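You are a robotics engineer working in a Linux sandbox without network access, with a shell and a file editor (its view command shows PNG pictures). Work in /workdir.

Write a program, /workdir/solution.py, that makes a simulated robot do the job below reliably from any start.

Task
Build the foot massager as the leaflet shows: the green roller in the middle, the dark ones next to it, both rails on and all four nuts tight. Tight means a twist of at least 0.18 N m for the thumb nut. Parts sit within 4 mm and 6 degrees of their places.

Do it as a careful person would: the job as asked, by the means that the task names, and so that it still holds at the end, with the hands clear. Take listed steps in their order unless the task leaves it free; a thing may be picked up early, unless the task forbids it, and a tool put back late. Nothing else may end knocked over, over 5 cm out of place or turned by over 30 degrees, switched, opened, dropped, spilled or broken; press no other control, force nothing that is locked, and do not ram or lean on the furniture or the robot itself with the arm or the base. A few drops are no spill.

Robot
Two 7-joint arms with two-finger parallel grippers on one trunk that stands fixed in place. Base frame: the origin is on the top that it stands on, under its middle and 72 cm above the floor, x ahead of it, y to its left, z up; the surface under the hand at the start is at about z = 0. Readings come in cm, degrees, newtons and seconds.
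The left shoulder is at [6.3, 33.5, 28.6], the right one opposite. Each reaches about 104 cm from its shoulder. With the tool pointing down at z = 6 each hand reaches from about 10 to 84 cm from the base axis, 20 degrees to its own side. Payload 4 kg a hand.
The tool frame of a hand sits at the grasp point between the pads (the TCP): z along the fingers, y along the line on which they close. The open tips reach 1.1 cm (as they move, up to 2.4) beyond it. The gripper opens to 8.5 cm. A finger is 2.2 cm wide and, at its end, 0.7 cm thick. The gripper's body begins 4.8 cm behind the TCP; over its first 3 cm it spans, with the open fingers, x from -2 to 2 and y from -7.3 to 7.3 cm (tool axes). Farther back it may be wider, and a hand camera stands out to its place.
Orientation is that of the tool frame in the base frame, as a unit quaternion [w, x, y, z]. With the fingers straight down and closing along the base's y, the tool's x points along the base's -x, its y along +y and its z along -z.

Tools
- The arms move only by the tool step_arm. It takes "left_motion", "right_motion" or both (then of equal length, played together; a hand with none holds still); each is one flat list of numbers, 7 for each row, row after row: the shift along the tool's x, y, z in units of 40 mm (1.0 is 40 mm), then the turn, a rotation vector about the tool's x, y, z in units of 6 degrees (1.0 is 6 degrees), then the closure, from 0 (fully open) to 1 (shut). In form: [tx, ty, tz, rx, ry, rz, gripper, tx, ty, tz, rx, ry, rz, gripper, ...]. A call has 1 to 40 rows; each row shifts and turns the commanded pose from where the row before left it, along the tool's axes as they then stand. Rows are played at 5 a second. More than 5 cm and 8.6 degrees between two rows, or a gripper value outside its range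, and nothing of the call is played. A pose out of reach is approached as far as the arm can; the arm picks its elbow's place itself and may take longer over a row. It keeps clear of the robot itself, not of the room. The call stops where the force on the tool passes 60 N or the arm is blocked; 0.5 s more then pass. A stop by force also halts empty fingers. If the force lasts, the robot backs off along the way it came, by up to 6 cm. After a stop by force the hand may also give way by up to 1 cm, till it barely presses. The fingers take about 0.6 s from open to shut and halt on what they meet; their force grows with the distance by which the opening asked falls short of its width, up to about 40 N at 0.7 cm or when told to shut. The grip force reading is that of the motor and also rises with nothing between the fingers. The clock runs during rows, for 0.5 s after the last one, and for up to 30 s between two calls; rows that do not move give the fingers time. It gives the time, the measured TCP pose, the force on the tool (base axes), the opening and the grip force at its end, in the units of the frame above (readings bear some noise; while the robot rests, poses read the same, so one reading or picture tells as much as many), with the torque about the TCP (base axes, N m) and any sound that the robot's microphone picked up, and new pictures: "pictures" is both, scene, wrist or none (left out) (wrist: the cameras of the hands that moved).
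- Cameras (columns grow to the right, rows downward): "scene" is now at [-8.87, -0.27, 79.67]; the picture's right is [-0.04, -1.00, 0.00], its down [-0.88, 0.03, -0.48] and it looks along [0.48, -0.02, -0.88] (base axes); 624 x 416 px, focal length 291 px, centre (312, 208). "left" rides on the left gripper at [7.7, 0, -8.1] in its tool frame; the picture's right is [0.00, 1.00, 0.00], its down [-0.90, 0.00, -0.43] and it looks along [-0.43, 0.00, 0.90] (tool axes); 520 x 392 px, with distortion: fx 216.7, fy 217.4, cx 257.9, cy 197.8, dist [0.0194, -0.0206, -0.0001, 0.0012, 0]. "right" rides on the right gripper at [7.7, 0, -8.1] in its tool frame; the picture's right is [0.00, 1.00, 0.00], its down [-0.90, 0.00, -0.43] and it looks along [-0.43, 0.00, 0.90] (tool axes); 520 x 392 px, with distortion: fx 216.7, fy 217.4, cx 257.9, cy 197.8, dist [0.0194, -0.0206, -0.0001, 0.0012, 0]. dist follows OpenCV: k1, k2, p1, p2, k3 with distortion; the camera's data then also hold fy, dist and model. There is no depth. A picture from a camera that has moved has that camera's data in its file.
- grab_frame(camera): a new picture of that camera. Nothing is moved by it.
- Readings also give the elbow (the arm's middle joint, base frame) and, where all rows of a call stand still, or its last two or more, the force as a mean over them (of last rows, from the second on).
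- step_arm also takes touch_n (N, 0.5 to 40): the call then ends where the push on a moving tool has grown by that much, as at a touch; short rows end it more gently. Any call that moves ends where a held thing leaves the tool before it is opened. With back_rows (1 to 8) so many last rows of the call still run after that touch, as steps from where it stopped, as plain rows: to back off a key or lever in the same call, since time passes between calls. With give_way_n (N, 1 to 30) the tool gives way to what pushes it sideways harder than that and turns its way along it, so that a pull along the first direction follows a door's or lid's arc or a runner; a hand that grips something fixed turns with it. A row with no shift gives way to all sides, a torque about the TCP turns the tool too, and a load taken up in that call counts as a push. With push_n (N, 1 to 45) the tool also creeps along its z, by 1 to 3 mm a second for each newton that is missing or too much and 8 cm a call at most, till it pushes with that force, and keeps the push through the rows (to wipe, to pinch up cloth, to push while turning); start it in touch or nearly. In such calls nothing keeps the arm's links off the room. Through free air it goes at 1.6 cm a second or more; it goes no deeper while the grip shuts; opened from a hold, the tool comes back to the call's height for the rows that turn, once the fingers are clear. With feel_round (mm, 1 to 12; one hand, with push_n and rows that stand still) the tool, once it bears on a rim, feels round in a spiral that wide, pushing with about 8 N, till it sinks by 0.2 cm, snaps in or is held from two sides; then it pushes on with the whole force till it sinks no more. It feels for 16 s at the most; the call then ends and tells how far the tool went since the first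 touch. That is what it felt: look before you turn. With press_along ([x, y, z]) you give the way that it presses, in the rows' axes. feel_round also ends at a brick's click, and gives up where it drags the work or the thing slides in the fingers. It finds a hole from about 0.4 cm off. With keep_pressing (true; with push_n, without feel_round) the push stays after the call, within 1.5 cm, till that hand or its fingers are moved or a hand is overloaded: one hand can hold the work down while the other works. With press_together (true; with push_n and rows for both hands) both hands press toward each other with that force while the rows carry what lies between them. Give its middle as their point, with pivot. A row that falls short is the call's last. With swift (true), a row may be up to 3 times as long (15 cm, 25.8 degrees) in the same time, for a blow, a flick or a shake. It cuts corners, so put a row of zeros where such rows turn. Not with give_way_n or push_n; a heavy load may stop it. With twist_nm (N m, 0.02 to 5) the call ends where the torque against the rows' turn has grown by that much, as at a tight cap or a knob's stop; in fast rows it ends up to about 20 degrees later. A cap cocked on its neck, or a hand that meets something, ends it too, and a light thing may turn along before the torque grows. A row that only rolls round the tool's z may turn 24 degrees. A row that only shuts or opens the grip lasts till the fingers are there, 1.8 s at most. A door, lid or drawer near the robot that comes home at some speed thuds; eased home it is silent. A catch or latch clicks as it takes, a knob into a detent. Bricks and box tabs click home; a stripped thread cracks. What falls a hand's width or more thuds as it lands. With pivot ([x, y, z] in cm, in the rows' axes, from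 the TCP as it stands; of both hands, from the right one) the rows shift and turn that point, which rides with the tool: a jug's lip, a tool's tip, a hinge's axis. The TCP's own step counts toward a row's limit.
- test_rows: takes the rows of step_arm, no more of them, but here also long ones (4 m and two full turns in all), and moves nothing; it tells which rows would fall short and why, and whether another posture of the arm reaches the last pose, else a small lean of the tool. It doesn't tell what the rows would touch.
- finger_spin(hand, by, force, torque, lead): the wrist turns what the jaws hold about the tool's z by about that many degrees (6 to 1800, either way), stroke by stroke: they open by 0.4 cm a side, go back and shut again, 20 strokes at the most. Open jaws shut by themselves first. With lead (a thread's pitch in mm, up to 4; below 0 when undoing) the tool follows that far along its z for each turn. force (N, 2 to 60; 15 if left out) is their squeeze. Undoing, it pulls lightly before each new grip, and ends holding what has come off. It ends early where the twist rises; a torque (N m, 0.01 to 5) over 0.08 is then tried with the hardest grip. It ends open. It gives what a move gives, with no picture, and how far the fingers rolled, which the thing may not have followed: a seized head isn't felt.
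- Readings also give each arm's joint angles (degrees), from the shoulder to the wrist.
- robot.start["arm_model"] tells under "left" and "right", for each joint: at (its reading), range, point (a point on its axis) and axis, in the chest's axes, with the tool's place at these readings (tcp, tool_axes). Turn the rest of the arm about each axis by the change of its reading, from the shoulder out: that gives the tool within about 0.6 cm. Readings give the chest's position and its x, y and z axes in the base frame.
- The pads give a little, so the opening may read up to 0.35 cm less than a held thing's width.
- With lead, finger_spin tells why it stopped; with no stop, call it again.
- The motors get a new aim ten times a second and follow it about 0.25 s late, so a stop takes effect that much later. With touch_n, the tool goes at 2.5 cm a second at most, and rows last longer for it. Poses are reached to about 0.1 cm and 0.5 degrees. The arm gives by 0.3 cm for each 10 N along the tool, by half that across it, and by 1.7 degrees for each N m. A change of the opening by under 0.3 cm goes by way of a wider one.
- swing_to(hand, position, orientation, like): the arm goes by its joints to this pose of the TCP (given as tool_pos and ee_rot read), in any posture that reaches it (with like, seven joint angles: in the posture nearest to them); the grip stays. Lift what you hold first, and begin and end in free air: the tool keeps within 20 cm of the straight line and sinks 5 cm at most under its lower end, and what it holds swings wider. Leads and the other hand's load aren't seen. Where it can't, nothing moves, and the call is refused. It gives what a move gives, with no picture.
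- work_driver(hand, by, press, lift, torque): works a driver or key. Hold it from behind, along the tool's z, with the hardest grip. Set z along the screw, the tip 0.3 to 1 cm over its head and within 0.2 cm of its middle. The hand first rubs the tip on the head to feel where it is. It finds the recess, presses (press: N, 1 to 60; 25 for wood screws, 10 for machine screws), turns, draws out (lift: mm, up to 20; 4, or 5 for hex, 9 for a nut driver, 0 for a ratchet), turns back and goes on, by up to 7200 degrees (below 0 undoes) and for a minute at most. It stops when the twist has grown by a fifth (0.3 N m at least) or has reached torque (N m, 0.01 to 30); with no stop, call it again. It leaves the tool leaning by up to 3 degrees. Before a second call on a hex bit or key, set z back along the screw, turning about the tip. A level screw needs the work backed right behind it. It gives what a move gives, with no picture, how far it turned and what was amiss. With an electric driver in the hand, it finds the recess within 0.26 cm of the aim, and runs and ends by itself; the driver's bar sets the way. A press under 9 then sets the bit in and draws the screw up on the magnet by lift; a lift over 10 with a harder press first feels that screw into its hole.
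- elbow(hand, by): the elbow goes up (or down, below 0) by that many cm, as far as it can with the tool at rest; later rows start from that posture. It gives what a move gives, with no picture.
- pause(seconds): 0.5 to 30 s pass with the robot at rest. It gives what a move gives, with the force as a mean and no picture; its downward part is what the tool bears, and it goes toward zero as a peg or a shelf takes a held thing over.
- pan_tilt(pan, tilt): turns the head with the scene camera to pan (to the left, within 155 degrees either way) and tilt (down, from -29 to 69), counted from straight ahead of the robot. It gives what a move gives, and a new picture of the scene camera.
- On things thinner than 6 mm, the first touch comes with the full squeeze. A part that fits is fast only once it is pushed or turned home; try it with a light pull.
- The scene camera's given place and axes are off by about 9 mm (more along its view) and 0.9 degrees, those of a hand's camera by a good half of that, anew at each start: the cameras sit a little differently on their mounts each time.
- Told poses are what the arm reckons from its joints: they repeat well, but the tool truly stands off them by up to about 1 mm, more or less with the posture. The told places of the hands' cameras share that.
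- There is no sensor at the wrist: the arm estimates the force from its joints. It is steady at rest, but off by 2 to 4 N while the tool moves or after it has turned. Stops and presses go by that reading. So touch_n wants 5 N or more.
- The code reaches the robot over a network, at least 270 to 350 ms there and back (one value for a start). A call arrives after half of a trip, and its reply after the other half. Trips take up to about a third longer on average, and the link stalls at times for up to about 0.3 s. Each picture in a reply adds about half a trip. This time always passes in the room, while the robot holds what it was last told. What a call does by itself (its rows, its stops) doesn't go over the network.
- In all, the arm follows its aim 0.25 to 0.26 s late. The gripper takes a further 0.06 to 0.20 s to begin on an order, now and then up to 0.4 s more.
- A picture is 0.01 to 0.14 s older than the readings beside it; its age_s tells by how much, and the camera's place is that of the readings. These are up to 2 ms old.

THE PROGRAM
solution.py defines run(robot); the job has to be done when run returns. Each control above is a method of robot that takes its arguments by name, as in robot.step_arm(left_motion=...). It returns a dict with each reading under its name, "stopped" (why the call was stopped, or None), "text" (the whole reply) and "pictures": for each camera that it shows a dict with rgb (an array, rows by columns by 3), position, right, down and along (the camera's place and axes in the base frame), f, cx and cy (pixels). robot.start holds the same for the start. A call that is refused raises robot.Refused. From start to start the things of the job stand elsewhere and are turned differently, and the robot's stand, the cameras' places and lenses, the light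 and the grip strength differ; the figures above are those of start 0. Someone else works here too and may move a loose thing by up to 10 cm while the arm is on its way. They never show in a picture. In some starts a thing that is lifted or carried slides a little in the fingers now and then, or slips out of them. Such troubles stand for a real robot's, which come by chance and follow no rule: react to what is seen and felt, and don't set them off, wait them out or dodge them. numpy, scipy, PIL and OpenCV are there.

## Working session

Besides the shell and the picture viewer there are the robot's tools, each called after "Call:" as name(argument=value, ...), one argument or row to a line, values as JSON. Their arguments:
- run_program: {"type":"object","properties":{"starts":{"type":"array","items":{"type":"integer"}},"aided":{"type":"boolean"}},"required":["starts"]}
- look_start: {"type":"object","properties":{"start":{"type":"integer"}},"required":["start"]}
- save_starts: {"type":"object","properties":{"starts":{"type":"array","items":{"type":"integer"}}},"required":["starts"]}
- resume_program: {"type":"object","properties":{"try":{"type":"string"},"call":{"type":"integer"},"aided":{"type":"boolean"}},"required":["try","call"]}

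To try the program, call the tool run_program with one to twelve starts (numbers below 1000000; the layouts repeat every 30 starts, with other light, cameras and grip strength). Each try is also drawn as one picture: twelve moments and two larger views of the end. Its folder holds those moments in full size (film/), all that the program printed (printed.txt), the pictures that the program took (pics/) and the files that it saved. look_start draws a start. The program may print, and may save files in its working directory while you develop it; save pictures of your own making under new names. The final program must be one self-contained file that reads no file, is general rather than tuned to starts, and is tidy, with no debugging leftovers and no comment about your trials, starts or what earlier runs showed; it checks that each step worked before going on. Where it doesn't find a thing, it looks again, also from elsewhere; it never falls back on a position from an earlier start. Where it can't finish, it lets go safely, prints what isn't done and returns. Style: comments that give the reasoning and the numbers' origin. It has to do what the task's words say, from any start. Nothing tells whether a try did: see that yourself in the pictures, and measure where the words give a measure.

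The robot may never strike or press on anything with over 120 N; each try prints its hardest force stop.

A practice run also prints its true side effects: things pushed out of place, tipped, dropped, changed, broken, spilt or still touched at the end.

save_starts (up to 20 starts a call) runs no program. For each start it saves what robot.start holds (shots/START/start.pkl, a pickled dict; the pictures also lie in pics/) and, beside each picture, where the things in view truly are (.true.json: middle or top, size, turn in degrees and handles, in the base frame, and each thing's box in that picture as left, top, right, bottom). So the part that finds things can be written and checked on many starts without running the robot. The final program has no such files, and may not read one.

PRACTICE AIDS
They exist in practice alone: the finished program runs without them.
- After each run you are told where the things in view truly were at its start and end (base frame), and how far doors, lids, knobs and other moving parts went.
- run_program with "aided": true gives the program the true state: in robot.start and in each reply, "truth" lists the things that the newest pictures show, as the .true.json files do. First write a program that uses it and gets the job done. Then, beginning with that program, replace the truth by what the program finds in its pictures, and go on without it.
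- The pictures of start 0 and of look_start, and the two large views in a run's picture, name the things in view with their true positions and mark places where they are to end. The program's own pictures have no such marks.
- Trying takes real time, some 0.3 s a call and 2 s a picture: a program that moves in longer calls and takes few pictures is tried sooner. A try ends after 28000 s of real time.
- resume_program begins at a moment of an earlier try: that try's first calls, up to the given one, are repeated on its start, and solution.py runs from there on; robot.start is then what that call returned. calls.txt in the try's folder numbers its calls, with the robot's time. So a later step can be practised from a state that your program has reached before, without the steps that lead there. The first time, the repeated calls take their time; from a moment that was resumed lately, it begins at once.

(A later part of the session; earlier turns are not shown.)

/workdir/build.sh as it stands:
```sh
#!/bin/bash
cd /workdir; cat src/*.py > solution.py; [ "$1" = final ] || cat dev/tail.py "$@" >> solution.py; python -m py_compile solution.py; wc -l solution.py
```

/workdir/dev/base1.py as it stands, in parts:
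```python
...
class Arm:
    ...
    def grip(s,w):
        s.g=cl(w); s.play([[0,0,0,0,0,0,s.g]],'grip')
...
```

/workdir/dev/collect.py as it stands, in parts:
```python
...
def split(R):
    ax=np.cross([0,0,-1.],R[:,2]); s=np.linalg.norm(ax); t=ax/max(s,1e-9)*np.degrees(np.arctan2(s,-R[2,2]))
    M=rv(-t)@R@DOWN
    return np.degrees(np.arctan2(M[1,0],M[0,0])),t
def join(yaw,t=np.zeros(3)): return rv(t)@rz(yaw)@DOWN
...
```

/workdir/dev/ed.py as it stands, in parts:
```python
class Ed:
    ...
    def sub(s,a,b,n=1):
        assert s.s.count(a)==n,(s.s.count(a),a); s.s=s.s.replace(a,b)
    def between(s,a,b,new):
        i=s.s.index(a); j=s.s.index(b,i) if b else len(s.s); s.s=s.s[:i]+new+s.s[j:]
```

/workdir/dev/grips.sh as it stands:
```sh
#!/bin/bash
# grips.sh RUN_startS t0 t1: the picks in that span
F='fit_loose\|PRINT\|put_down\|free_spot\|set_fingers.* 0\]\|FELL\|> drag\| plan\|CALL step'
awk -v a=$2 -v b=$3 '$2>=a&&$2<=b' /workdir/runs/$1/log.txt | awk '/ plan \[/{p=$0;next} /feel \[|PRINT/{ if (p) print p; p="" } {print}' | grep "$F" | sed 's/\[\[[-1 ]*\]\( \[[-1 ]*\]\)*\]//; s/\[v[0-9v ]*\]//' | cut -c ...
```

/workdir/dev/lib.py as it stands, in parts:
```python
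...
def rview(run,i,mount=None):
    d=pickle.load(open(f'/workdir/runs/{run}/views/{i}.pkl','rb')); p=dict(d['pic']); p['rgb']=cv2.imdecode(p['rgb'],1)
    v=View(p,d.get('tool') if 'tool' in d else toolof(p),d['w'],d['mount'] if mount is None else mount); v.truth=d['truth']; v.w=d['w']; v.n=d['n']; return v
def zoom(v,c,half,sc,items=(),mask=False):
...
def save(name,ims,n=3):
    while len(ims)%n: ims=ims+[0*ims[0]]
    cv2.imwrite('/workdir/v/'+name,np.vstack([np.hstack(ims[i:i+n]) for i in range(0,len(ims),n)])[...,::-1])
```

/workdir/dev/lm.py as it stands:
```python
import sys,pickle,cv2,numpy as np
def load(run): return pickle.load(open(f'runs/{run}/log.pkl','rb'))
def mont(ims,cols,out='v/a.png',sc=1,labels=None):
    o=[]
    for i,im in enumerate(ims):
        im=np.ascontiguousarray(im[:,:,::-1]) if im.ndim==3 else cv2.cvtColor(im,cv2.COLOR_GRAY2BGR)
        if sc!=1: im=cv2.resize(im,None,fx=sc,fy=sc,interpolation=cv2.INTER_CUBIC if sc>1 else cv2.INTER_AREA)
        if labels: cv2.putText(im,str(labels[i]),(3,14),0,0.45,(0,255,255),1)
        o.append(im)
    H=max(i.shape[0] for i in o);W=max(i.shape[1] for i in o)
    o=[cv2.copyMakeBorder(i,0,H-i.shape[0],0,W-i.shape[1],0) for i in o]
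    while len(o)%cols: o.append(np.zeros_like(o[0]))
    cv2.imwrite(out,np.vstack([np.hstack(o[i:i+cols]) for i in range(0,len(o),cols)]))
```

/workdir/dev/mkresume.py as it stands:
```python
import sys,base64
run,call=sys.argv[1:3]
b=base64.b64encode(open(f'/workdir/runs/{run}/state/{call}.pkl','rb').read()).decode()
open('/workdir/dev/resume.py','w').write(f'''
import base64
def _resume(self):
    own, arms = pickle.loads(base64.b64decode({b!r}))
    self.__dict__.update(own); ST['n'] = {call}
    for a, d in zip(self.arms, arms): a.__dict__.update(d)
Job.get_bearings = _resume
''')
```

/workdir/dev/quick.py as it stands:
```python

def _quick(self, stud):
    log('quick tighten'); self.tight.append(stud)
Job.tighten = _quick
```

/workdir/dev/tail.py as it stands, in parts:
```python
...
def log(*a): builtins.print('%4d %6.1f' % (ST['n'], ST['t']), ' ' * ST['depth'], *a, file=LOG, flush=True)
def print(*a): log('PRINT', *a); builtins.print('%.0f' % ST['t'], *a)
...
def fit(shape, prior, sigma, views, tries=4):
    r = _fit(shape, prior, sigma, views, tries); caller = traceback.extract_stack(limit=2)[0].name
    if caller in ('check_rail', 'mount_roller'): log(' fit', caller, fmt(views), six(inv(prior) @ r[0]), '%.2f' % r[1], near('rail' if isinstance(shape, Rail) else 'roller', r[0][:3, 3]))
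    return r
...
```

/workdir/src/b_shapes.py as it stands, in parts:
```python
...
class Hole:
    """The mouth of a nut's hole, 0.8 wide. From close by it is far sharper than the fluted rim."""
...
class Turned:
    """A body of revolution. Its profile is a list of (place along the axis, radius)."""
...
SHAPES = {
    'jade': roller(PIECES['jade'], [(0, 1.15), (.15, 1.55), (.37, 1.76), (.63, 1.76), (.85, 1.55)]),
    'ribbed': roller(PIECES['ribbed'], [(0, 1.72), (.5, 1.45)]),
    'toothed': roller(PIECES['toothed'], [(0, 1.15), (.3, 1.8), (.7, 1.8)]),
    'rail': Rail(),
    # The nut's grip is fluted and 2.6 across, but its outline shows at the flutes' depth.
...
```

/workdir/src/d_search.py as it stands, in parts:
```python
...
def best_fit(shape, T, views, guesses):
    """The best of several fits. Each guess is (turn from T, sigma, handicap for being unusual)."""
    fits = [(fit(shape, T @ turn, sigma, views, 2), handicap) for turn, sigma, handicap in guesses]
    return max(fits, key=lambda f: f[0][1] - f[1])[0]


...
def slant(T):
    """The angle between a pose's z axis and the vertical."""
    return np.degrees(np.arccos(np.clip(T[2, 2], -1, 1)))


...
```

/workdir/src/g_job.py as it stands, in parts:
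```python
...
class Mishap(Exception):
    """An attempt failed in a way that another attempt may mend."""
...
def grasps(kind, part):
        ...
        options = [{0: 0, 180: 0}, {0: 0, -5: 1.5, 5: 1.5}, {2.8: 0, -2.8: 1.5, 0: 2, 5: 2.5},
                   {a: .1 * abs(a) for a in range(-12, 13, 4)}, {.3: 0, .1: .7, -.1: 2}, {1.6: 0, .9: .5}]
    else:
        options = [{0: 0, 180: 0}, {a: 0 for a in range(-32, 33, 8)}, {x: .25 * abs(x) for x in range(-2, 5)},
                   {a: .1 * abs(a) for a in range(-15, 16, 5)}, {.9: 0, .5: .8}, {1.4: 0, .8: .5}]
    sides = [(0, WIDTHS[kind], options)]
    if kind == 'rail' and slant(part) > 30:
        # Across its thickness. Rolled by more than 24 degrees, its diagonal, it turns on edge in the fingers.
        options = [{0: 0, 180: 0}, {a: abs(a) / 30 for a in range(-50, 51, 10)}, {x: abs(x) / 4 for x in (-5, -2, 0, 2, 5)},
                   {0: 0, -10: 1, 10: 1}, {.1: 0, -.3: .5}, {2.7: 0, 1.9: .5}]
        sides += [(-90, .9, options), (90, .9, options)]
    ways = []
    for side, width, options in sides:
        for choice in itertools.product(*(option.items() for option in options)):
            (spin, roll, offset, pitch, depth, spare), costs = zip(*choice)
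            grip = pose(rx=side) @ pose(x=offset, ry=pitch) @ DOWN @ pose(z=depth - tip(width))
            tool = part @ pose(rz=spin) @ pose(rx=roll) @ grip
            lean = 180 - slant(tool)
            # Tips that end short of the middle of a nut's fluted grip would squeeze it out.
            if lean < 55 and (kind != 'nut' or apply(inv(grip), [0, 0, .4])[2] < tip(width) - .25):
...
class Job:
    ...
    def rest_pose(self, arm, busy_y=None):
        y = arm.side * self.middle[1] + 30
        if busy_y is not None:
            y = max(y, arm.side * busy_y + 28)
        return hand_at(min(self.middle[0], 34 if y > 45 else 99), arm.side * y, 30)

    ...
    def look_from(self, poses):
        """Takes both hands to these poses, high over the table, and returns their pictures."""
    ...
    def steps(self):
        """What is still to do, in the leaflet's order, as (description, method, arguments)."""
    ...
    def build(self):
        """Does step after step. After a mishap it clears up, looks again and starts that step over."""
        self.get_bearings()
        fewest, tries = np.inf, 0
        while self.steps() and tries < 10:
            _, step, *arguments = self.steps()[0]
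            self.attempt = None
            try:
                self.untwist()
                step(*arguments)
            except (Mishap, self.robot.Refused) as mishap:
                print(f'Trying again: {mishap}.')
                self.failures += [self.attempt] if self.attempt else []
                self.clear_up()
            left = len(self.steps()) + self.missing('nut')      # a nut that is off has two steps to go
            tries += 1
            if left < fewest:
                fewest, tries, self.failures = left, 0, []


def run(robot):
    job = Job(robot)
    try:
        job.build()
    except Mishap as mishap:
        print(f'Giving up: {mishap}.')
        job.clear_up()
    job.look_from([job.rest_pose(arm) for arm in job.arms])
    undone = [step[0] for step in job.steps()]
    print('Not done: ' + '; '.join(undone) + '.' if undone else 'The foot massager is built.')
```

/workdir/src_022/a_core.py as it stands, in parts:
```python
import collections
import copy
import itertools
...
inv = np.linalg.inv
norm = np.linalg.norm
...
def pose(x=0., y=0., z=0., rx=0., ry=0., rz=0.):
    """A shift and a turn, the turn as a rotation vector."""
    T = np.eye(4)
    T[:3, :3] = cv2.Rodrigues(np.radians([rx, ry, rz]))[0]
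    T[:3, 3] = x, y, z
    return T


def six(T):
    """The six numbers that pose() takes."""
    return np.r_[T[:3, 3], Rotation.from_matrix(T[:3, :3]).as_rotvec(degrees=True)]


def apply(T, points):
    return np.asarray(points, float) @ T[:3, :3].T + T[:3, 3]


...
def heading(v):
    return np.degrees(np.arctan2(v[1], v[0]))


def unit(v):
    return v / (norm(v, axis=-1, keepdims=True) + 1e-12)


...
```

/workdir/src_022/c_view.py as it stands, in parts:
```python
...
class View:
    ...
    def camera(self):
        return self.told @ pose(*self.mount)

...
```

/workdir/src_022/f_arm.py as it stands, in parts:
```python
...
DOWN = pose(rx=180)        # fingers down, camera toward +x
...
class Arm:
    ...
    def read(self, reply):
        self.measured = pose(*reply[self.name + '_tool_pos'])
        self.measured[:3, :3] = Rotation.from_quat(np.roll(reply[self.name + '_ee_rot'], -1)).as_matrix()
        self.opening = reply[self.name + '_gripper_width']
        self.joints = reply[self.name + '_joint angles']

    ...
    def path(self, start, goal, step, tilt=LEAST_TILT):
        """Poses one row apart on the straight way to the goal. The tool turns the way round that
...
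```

```bash
cd /workdir && python dev/mkresume.py 025_start147 218 && ./build.sh dev/quick.py dev/resume.py
```

```text
1738 solution.py
```

Call:
resume_program(
  try="025_start147",
  call=218,
  aided=true,
)

```text
start 147: the program ran to its end; ended at 941 s after 103 calls; force stops 0; side effects: none; picture: runs/026_start147/film.png
truly, at the start (base frame, cm): massager frame middle [27.1, 8.1, 3.5], turned -91.0 degrees; ribbed roller middle [35.0, 44.4, 2.9], turned -90.0 degrees; toothed roller middle [35.0, 38.2, 2.9], turned -90.0 degrees; ribbed roller middle [35.0, 32.0, 2.9], turned -90.0 degrees; cover rail middle [33.1, 56.5, 0.5], turned -179.0 degrees; toothed roller middle [35.0, -12.0, 2.9], turned -90.0 degrees; jade roller middle [35.0, -18.2, 2.9], turned -90.0 degrees; cover rail middle [38.7, -34.3, 1.6], turned -3.0 degrees; thumb nut middle [21.0, 33.0, 1.4], turned -90.0 degrees; thumb nut middle [21.0, 41.0, 1.4], turned -90.0 degrees; thumb nut middle [20.4, -10.6, 1.4], turned -39.0 degrees; thumb nut middle [27.4, -24.9, 1.4], turned -147.0 degrees; odds and ends drawer middle [62.7, -3.8, 30.4], slid to 0.0 (shut 0.0, open 9.0); flat batteries drawer middle [62.7, 23.8, 30.4], slid to 0.0 (shut 0.0, open 9.0); foot massager leaflet middle [56.6, 12.7, 13.3], turned -91.0 degrees; spare pegs drawer middle [62.7, 14.6, 30.4], slid to 0.0 (shut 0.0, open 9.0)
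truly, at the end (base frame, cm): massager frame middle [27.0, 8.0, 3.5], turned -91.0 degrees; ribbed roller middle [27.2, 13.6, 4.0], turned -91.0 degrees; toothed roller middle [27.3, 19.2, 4.0], turned 89.0 degrees; ribbed roller middle [27.0, 2.4, 4.0], turned -91.0 degrees; cover rail middle [19.6, 8.2, 5.3], turned 89.0 degrees; toothed roller middle [26.9, -3.2, 4.0], turned -91.0 degrees; jade roller middle [27.1, 8.0, 4.0], turned -91.0 degrees; cover rail middle [34.5, 7.9, 5.3], turned 89.0 degrees; thumb nut middle [19.8, 16.5, 7.2], turned -91.0 degrees; thumb nut middle [19.5, -0.3, 7.2], turned -116.0 degrees; thumb nut middle [34.3, -0.5, 7.2], turned -130.0 degrees; thumb nut middle [34.6, 16.3, 7.2], turned -24.0 degrees; flat batteries drawer middle [62.7, 23.8, 30.4], slid to 0.0 (shut 0.0, open 9.0); coat buttons drawer middle [62.7, 23.8, 37.0], slid to 0.0 (shut 0.0, open 9.0); odds and ends drawer middle [62.7, -3.8, 30.4], slid to 0.0 (shut 0.0, open 9.0); spare batteries drawer middle [62.7, -3.8, 37.0], slid to 0.0 (shut 0.0, open 9.0)
truly, parts that move: odds and ends drawer slides from 0 (shut) to 90 (open) mm: 0 at the start, 0 to 0 on the way, 0 at the end; flat batteries drawer slides from 0 (shut) to 90 (open) mm: 0 at the start, 0 to 0 on the way, 0 at the end; spare pegs drawer slides from 0 (shut) to 90 (open) mm: 0 at the start, 0 to 0 on the way, 0 at the end; coat buttons drawer slides from 0 (shut) to 90 (open) mm: 0 at the start, 0 to 0 on the way, 0 at the end; tap washers drawer slides from 0 (shut) to 90 (open) mm: 0 at the start, 0 to 0 on the way, 0 at the end; spare batteries drawer slides from 0 (shut) to 90 (open) mm: 0 at the start, 0 to 0 on the way, 0 at the end
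729 Trying again: the nut slipped out of the fingers.
806 Trying again: the nut does not lie in the fingers as it should.
941 The foot massager is built.
```

```bash
cd /workdir && dev/grips.sh 026_start147 0 860 | head -40; grep "see_load\|best_fit \[frame" runs/026_start147/log.txt | awk '$2>780&&$2<850' | cut -c1-160
```

```text
 652.0   fit_loose [nut ] -> <12.94 -0.22 1.17 h156.4 s92.5> TRUE [12.9, -0.2, 1.2] y158.0 t90
 661.7   fit_loose [nut ] -> <12.96 -0.22 1.22 h156.3 s91.9> TRUE [12.9, -0.2, 1.2] y158.0 t90
 661.7   plan [ nut  [left]] -> 19.1 left <12.91 -0.36 3.31 f-113.7 l4> grip[ 2.1  0.  -0.2 -0.  96.   0. ] w3.3 gap0.26 
 672.6   set_fingers [ left 0] -> None 2.42
 674.3   > put_down [ left] real 1170 cpu 24
 676.1    free_spot [ left] -> <33.00 -17.85 1.71 h60.0 s52.0> 
 707.8   fit_loose [nut ] -> <33.02 -17.89 1.63 h-33.1 s53.6> TRUE [32.9, -17.9, 1.6] y-16.0 t52
 716.1   fit_loose [nut ] -> <32.99 -17.86 1.63 h-36.0 s53.7> TRUE [32.9, -17.9, 1.6] y-16.0 t52
 716.1   plan [ nut  [right]] -> 6.1 right <32.95 -18.35 3.67 f53.3 l13> grip[ 1.4  0.   1.6  0.  42.  -0. ] w4.0 gap0.77 
 725.0   set_fingers [ right 0] -> None 2.52
 729.4    CALL step_arm {'pictures': 'none'} stopped in row 9 (right hand): the held thing left the tool; the commanded pose is now the measured 
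 729.4  PRINT Trying again: the nut slipped out of the fingers.
 753.8   fit_loose [nut ] -> <32.55 -18.33 1.05 h-68.9 s61.9> TRUE [32.6, -18.0, 1.6] y-23.0 t52
 768.0   fit_loose [nut ] -> <32.56 -18.28 1.16 h-68.4 s54.1> TRUE [32.6, -18.0, 1.6] y-23.0 t52
 773.9   fit_loose [nut ] -> <32.58 -18.16 1.44 h-83.3 s53.4> TRUE [32.6, -18.0, 1.6] y-23.0 t52
 773.9   plan [ nut  [right]] -> 6.0 right <32.13 -18.03 3.49 f16.3 l13> grip[ 1.4  0.   1.6  0.  42.  -0. ] w4.0 gap0.59 
 788.8   set_fingers [ right 0] -> None 2.48
 806.3  PRINT Trying again: the nut does not lie in the fingers as it should.
 806.3   > put_down [ right] real 1421 cpu 74
 808.4    free_spot [ right] -> <33.00 -11.85 2.04 h-60.0 s0.0> 
 840.6   fit_loose [nut ] -> <33.62 -12.65 1.39 h-0.0 s0.0> TRUE [33.5, -12.7, 1.4] y-83.0 t0
 840.6   plan [ nut  [left]] -> 1.8 left <33.62 -12.65 3.49 f-60.0 l0> grip[0.  0.  2.1 0.  0.  0. ] w4.0 gap0.99 
 846.9   set_fingers [ left 0] -> None 2.42
 259  797.2     best_fit [frame [v22]] -> [<18.56 4.25 8.79 h-0.8 s5.9> 0.86] 
 259  797.2    see_load [ right v22] -> None in tool [-0.76  0.03  2.66  0.1  48.05  0.03] TRUE [19.7, 4.3, 8.9] y-30.0 t1
 260  799.0     best_fit [frame [v23]] -> [<19.46 4.17 8.80 h-1.5 s0.2> 0.86] 
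 260  799.0    see_load [ right v23] -> None in tool [-0.74  0.03  2.68  0.1  48.03  0.03] TRUE [20.6, 4.2, 8.8] y-31.0 t7
 264  806.3    best_fit [frame [v24]] -> [<19.27 -0.25 8.95 h-1.1 s0.1> 0.38] 
```

```bash
cd /workdir && cat > /tmp/b.py <<'EOF'
exec(open('/workdir/dev/lib.py').read())
import os,re
cv2.setNumThreads(1)
cases=[]
for run in sorted(glob.glob('/workdir/runs/02[3-6]_start*')):
    run=os.path.basename(run)
    for l in open(f'/workdir/runs/{run}/log.txt'):
        m=re.search(r'fit_loose \[nut \[([^\]]*)\]\] -> <(\S+) (\S+) (\S+) \S+ \S+> TRUE (\[[^\]]*\]) y\S+ t(\d+)',l)
        if m and 30<int(m.group(6))<120 and eval(m.group(5))[2]<2: cases.append((run,[int(i[1:]) for i in m.group(1).split()],np.array(m.group(2,3,4),float),np.array(eval(m.group(5))),int(m.group(6))))
print(len(cases)); pickle.dump(cases,open('/tmp/cases.pkl','wb'))
ims=[]
S_=SHAPES['nut']; tipped=[.4,.4,.3,12,12,0]
for run,ids,p,true,tilt in cases:
    if run!='026_start147' or len(ids)!=4: continue
    vs=[rview(run,i) for i in ids]
    R=sorted(((fit(S_,pose(*true,rz=a)@pose(rx=52),[.1,.1,.1,8,8,0],vs,1),a) for a in range(0,360,15)),key=lambda r:-r[0][1])
    for (T,s),a in R[:4]: print(a,T[:3,3],'%.0f %.0f %.2f'%(heading(T[:,2]),slant(T),s))
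    R2=sorted(((fit(S_,pose(*p,rz=a)@pose(rx=52),tipped,vs,2),a) for a in range(0,360,45)),key=lambda r:-r[0][1])
    for (T,s),a in R2[:2]: print('coarse',a,T[:3,3],'%.0f %.0f %.2f'%(heading(T[:,2]),slant(T),s))
    ims+=[zoom(v,true,36,4,[(S_,R[0][0][0])]) for v in vs]+[zoom(v,true,36,4,[(S_,R2[0][0][0])]) for v in vs]
save('a.png',ims,4)
EOF
python /tmp/b.py
```

```text
76
300 [ 32.61 -18.11   1.56] -168 54 0.70
270 [ 32.61 -18.1    1.58] -169 54 0.69
315 [ 32.61 -18.11   1.56] -167 54 0.69
285 [ 32.61 -18.11   1.57] -169 54 0.68
coarse 315 [ 32.58 -18.18   1.38] -165 51 0.69
coarse 270 [ 32.59 -18.16   1.45] -170 53 0.68
```

View /workdir/v/a.png

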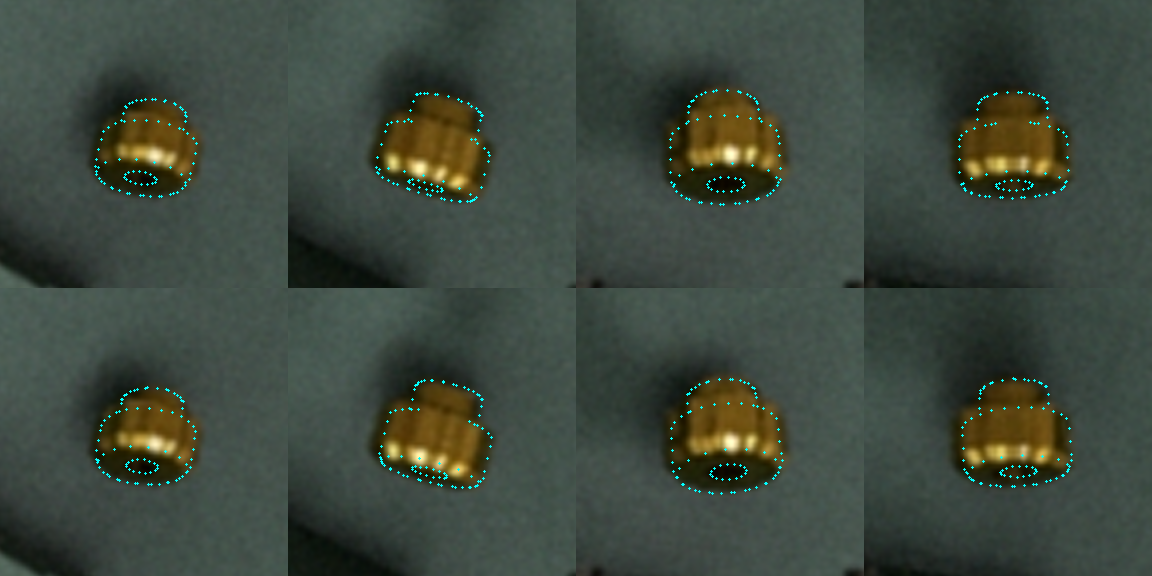

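```bash
cd /workdir && cat > /tmp/b.py <<'EOF'
exec(open('/workdir/dev/lib.py').read())
ims=[]
for i,p in ((22,(18.56,4.25,8.79)),(23,(19.46,4.17,8.8)),(24,(19.27,-.25,8.95))):
    v=rview('026_start147',i); t=min((t for t in v.truth if 'nut' in t['name']),key=lambda t:norm(t['centre']-np.array(p)))
    print(t['centre'],t['tilt'],apply(inv(v.tool),t['centre']))
    ims.append(zoom(v,apply(v.tool,[0,0,2]),50,4,[(Hole(),pose(*p)),(Hole(),pose(*t['centre']),(255,0,255))]))
save('a.png',ims,3)
EOF
python /tmp/b.py; awk '$2>788&&$2<807' runs/026_start147/log.txt | grep -v "fit_frame" | cut -c1-150
```

```text
[19.7, 4.3, 8.9] 1 [ 0.02 -0.04  1.82]
[20.6, 4.2, 8.8] 7 [ 0.01 -0.03  1.83]
[20.4, -0.3, 9.1] 7 [0.01 0.05 1.92]
 256  788.8   set_fingers [ right 0] -> None 2.48
 257  790.5   > skirt_frame [ right [1 -1]] real 1385 cpu 73
 258  794.3   > gauge_nut [ right [1 -1]] real 1393 cpu 73
 259  797.2     best_fit [frame [v22]] -> [<18.56 4.25 8.79 h-0.8 s5.9> 0.86] 
 259  797.2    see_load [ right v22] -> None in tool [-0.76  0.03  2.66  0.1  48.05  0.03] TRUE [19.7, 4.3, 8.9] y-30.0 t1
 260  799.0     best_fit [frame [v23]] -> [<19.46 4.17 8.80 h-1.5 s0.2> 0.86] 
 260  799.0    see_load [ right v23] -> None in tool [-0.74  0.03  2.68  0.1  48.03  0.03] TRUE [20.6, 4.2, 8.8] y-31.0 t7
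 262  803.0    feel [ right 0.25] -> 1.10 <21.94 4.23 7.02 f-1.1 l48> at <21.96 4.23 8.12 f-1.3 l48>
 262  803.0    height_over [ right] -> 0.30 
 264  806.3    best_fit [frame [v24]] -> [<19.27 -0.25 8.95 h-1.1 s0.1> 0.38] 
 264  806.3  PRINT Trying again: the nut does not lie in the fingers as it should.
 264  806.3  > clear_up [] real 1421 cpu 74
 264  806.3   > put_down [ right] real 1421 cpu 74
```

View /workdir/v/a.png

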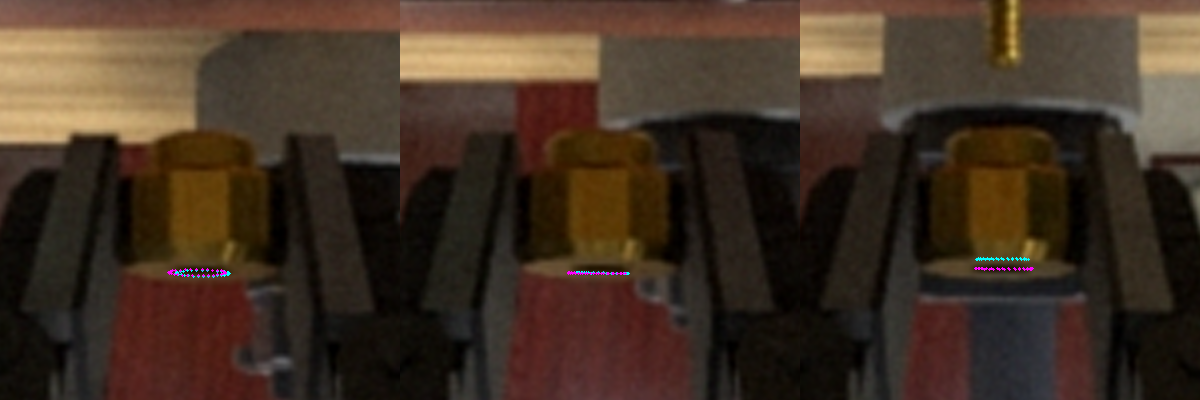

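```bash
cd /workdir && cat > /tmp/b.py <<'EOF'
exec(open('/workdir/dev/lib.py').read())
import os,re
cv2.setNumThreads(1)
def nut(r): return Turned([(-.9, 0), (-.9, .75), (-.25, .75), (-.1, r), (.75, r), (.9, 1.07), (.9, 0)], np.eye(3), rings=[(.9, 1.07), (.9, .38), (-.9, .73), (-.9, .34)])
for run in sorted(glob.glob('/workdir/runs/0[12]*_start*')):
    if not os.path.exists(run+'/log.txt') or not os.path.exists(run+'/views'): continue
    run=os.path.basename(run); L=open(f'/workdir/runs/{run}/log.txt').read().split('\n'); grip=None; first=False
    for i,l in enumerate(L):
        m=re.search(r'plan \[ nut.*grip\[([^\]]*)\]',l)
        if m: grip=np.array(m.group(1).split(),float); first=True
        if 'see_load' in l and first and 'nut' not in l and grip is not None and 33<grip[4]<55:
            first=False
            vid=int(re.search(r'v(\d+)\]',l).group(1))
            try: v=rview(run,vid)
            except Exception as e: continue
            if not v.truth: continue
            prior=v.tool@inv(pose(*grip)@DOWN)
            t=min((t for t in v.truth if 'nut' in t['name']),key=lambda t:norm(t['centre']-prior[:3,3]))
            d=apply(inv(prior),t['centre']); out=''
            for sh in (Hole(),nut(1.14),nut(1.28)):
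                T,s=best_fit(sh,prior,[v],[(pose(),[.1,.08,.3,.3,2,0],0),(pose(),[.2,.08,.3,.3,15,0],.08)])
                o=six(inv(prior)@T); out+=' | %.2f x%5.2f z%5.2f s%3.0f'%(s,o[0]-d[0],o[2]-d[2],slant(T))
            print(run,vid,'p%.0f'%grip[4],'prior err x%5.2f z%5.2f s%.0f true t%d'%(-d[0],-d[2],slant(prior),t['tilt']),out)
# loose tilted nuts
cases=pickle.load(open('/tmp/cases.pkl','rb'))[::4]; tipped=[.4,.4,.3,12,12,0]
for r in (1.14,1.28):
    E=[]; S_=nut(r)
    for run,ids,p,true,tilt in cases:
        vs=[rview(run,i) for i in ids]
        T,s=best_fit(S_,pose(*p),vs,[(pose(rz=a)@pose(rx=tilt),tipped,0) for a in range(0,360,45)])
        E.append([*(T[:3,3]-true),slant(T)-tilt,s])
    E=np.array(E); print(r,len(E),'median',np.median(E,0),'mean abs',abs(E).mean(0))
EOF
python /tmp/b.py
```

```text
023_start121 70 p48 prior err x-0.11 z-0.03 s0 true t0  | 0.85 x-0.11 z 0.02 s  0 | 0.82 x-0.08 z 0.01 s  0 | 0.83 x-0.08 z 0.01 s  0
023_start69 140 p48 prior err x-0.17 z-0.08 s0 true t1  | 0.76 x-0.17 z-0.11 s  1 | 0.79 x-0.18 z-0.11 s  2 | 0.79 x-0.18 z-0.11 s  2
024_start131 46 p48 prior err x-0.70 z-0.23 s0 true t2  | 0.81 x-0.69 z-1.16 s  2 | 0.67 x-0.40 z-0.08 s  9 | 0.68 x-0.40 z-0.08 s  9
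025_start129 81 p48 prior err x-0.05 z 0.00 s0 true t7  | 0.74 x-0.05 z 0.05 s  0 | 0.64 x-0.03 z 0.03 s  0 | 0.62 x-0.03 z 0.03 s  0
025_start153 100 p48 prior err x-0.33 z-0.02 s0 true t4  | 0.81 x-0.33 z 0.14 s  1 | 0.65 x-0.27 z-0.02 s  3 | 0.76 x-0.22 z-0.00 s  6
026_start147 22 p42 prior err x-0.19 z-0.24 s0 true t1  | 0.76 x-0.20 z-0.00 s  2 | 0.76 x-0.18 z-0.04 s  2 | 0.75 x-0.18 z-0.04 s  2
1.14 19 median [ 0.04 -0.02 -0.01 -2.26  0.7 ] mean abs [0.07 0.04 0.08 3.93 0.69]
1.28 19 median [ 0.04 -0.02 -0.06  0.03  0.76] mean abs [0.09 0.05 0.13 2.41 0.75]
```

```bash
cd /workdir && cat > /tmp/e.py <<'EOF'
import sys; sys.path.insert(0,'/workdir/dev')
from ed import Ed
with Ed('src/g_job.py') as e:
    e.between("""        if kind == 'nut':                               # its depth is felt""","""        if share < .45:
            raise Mishap(f'the {kind} does not lie in the fingers""","""        shape = SHAPES[kind]
        if kind != 'nut':
            firm, slid, handicap = [.25, .08, .15, .2, 1.2, .4], [1.2, .08, .6, .2, 7, .4], .05
        elif unit(apply(inv(prior), view.camera[:3, 3]))[2] > .37:      # from above: gauge_nut feels its depth
            shape, firm, slid, handicap = Hole(), [.2, .08, .03, .3, 2, 0], [.4, .08, .03, .3, 15, 0], .08
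        else:                                                           # from the side: its depth shows
            firm, slid, handicap = [.1, .08, .3, .3, 2, 0], [.2, .08, .3, .3, 15, 0], .08
        T, share = best_fit(shape, prior, [view], [(pose(), firm, 0), (pose(), slid, handicap)])
""")
EOF
cat dev/ed.py; python /tmp/e.py; grep -n -A18 "def see_load" src/g_job.py
```

```text
class Ed:
    def __init__(s,f): s.f='/workdir/'+f; s.s=open(s.f).read()
    def __enter__(s): return s
    def __exit__(s,t,*a):
        if t is None: open(s.f,'w').write(s.s)
    def sub(s,a,b,n=1):
        assert s.s.count(a)==n,(s.s.count(a),a); s.s=s.s.replace(a,b)
    def between(s,a,b,new):
        i=s.s.index(a); j=s.s.index(b,i) if b else len(s.s); s.s=s.s[:i]+new+s.s[j:]
496:    def see_load(self, arm, view):
497-        """Measures how the part lies in the fingers. The pads fix it sideways; it can slide and tip."""
498-        kind, prior = arm.load, view.tool @ inv(arm.grip)
499-        shape = SHAPES[kind]
500-        if kind != 'nut':
501-            firm, slid, handicap = [.25, .08, .15, .2, 1.2, .4], [1.2, .08, .6, .2, 7, .4], .05
502-        elif unit(apply(inv(prior), view.camera[:3, 3]))[2] > .37:      # from above: gauge_nut feels its depth
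503-            shape, firm, slid, handicap = Hole(), [.2, .08, .03, .3, 2, 0], [.4, .08, .03, .3, 15, 0], .08
504-        else:                                                           # from the side: its depth shows
505-            firm, slid, handicap = [.1, .08, .3, .3, 2, 0], [.2, .08, .3, .3, 15, 0], .08
506-        T, share = best_fit(shape, prior, [view], [(pose(), firm, 0), (pose(), slid, handicap)])
507-        if share < .45:
508-            raise Mishap(f'the {kind} does not lie in the fingers as it should')
509-        arm.grip = inv(T) @ view.tool
510-        view.hide(apply(T, part_points(kind)), 2)
511-
512-    def line_up(self, arm, place, hover):
513-        """Brings the load to `hover` from its place and measures both in one picture.
514-        Returns the pose that the load is to have there."""
```

```bash
cd /workdir && cat > /tmp/e.py <<'EOF'
import sys; sys.path.insert(0,'/workdir/dev')
from ed import Ed
with Ed('src/a_core.py') as e:
    e.sub("import collections\n",'''"""Builds the foot massager: five rollers, two rails and four thumb nuts on the wooden frame.

The hand cameras do all the seeing, and each is first calibrated on the frame. A part is found by
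colour and outline in a top view of the table, and located by fitting its outline to close pictures.
It is carried to just above its place, where one picture shows both, and is then felt home.
Each step ends with a check. After a mishap the hands are emptied, the table is looked over again
and that step is started over.
"""

import collections
''')
with Ed('src/g_job.py') as e:
    e.between("def run(robot):","","""    def withdraw(self):
        self.look_from([self.rest_pose(arm) for arm in self.arms])


def run(robot):
    job = Job(robot)
    for stage in (job.build, job.clear_up, job.withdraw):
        try:
            stage()
        except (Mishap, robot.Refused) as mishap:
            print(f'Giving up: {mishap}.')
    undone = [step[0] for step in job.steps()]
    print('Not done: ' + '; '.join(undone) + '.' if undone else 'The foot massager is built.')
""")
    e.sub("""self.failures = left, 0, []


    def withdraw""","""self.failures = left, 0, []

    def withdraw""")
    e.sub("""        options = [{0: 0, 180: 0}, {a: abs(a) / 30 for a in range(-50, 51, 10)}, {x: abs(x) / 4 for x in (-5, -2, 0, 2, 5)},
                   {0: 0, -10: 1, 10: 1}, {.1: 0, -.3: .5}, {2.7: 0, 1.9: .5}]
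""","""        options = [{0: 0, 180: 0}, {a: abs(a) / 30 for a in range(-50, 51, 10)},
                   {x: abs(x) / 4 for x in (-5, -2, 0, 2, 5)}, {0: 0, -10: 1, 10: 1},
                   {.1: 0, -.3: .5}, {2.7: 0, 1.9: .5}]
""")
EOF
python /tmp/e.py; ./build.sh final; awk 'length>120{print FILENAME": "FNR": "length}' solution.py; python -m pyflakes solution.py 2>&1 | head; tail -32 solution.py; ./build.sh
```

```text
1653 solution.py
python3.13: No module named pyflakes
    def build(self):
        """Does step after step. After a mishap it clears up, looks again and starts that step over."""
        self.get_bearings()
        fewest, tries = np.inf, 0
        while self.steps() and tries < 10:
            _, step, *arguments = self.steps()[0]
            self.attempt = None
            try:
                self.untwist()
                step(*arguments)
            except (Mishap, self.robot.Refused) as mishap:
                print(f'Trying again: {mishap}.')
                self.failures += [self.attempt] if self.attempt else []
                self.clear_up()
            left = len(self.steps()) + self.missing('nut')      # a nut that is off has two steps to go
            tries += 1
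            if left < fewest:
                fewest, tries, self.failures = left, 0, []

    def withdraw(self):
        self.look_from([self.rest_pose(arm) for arm in self.arms])


def run(robot):
    job = Job(robot)
    for stage in (job.build, job.clear_up, job.withdraw):
        try:
            stage()
        except (Mishap, robot.Refused) as mishap:
            print(f'Giving up: {mishap}.')
    undone = [step[0] for step in job.steps()]
    print('Not done: ' + '; '.join(undone) + '.' if undone else 'The foot massager is built.')
1742 solution.py
```

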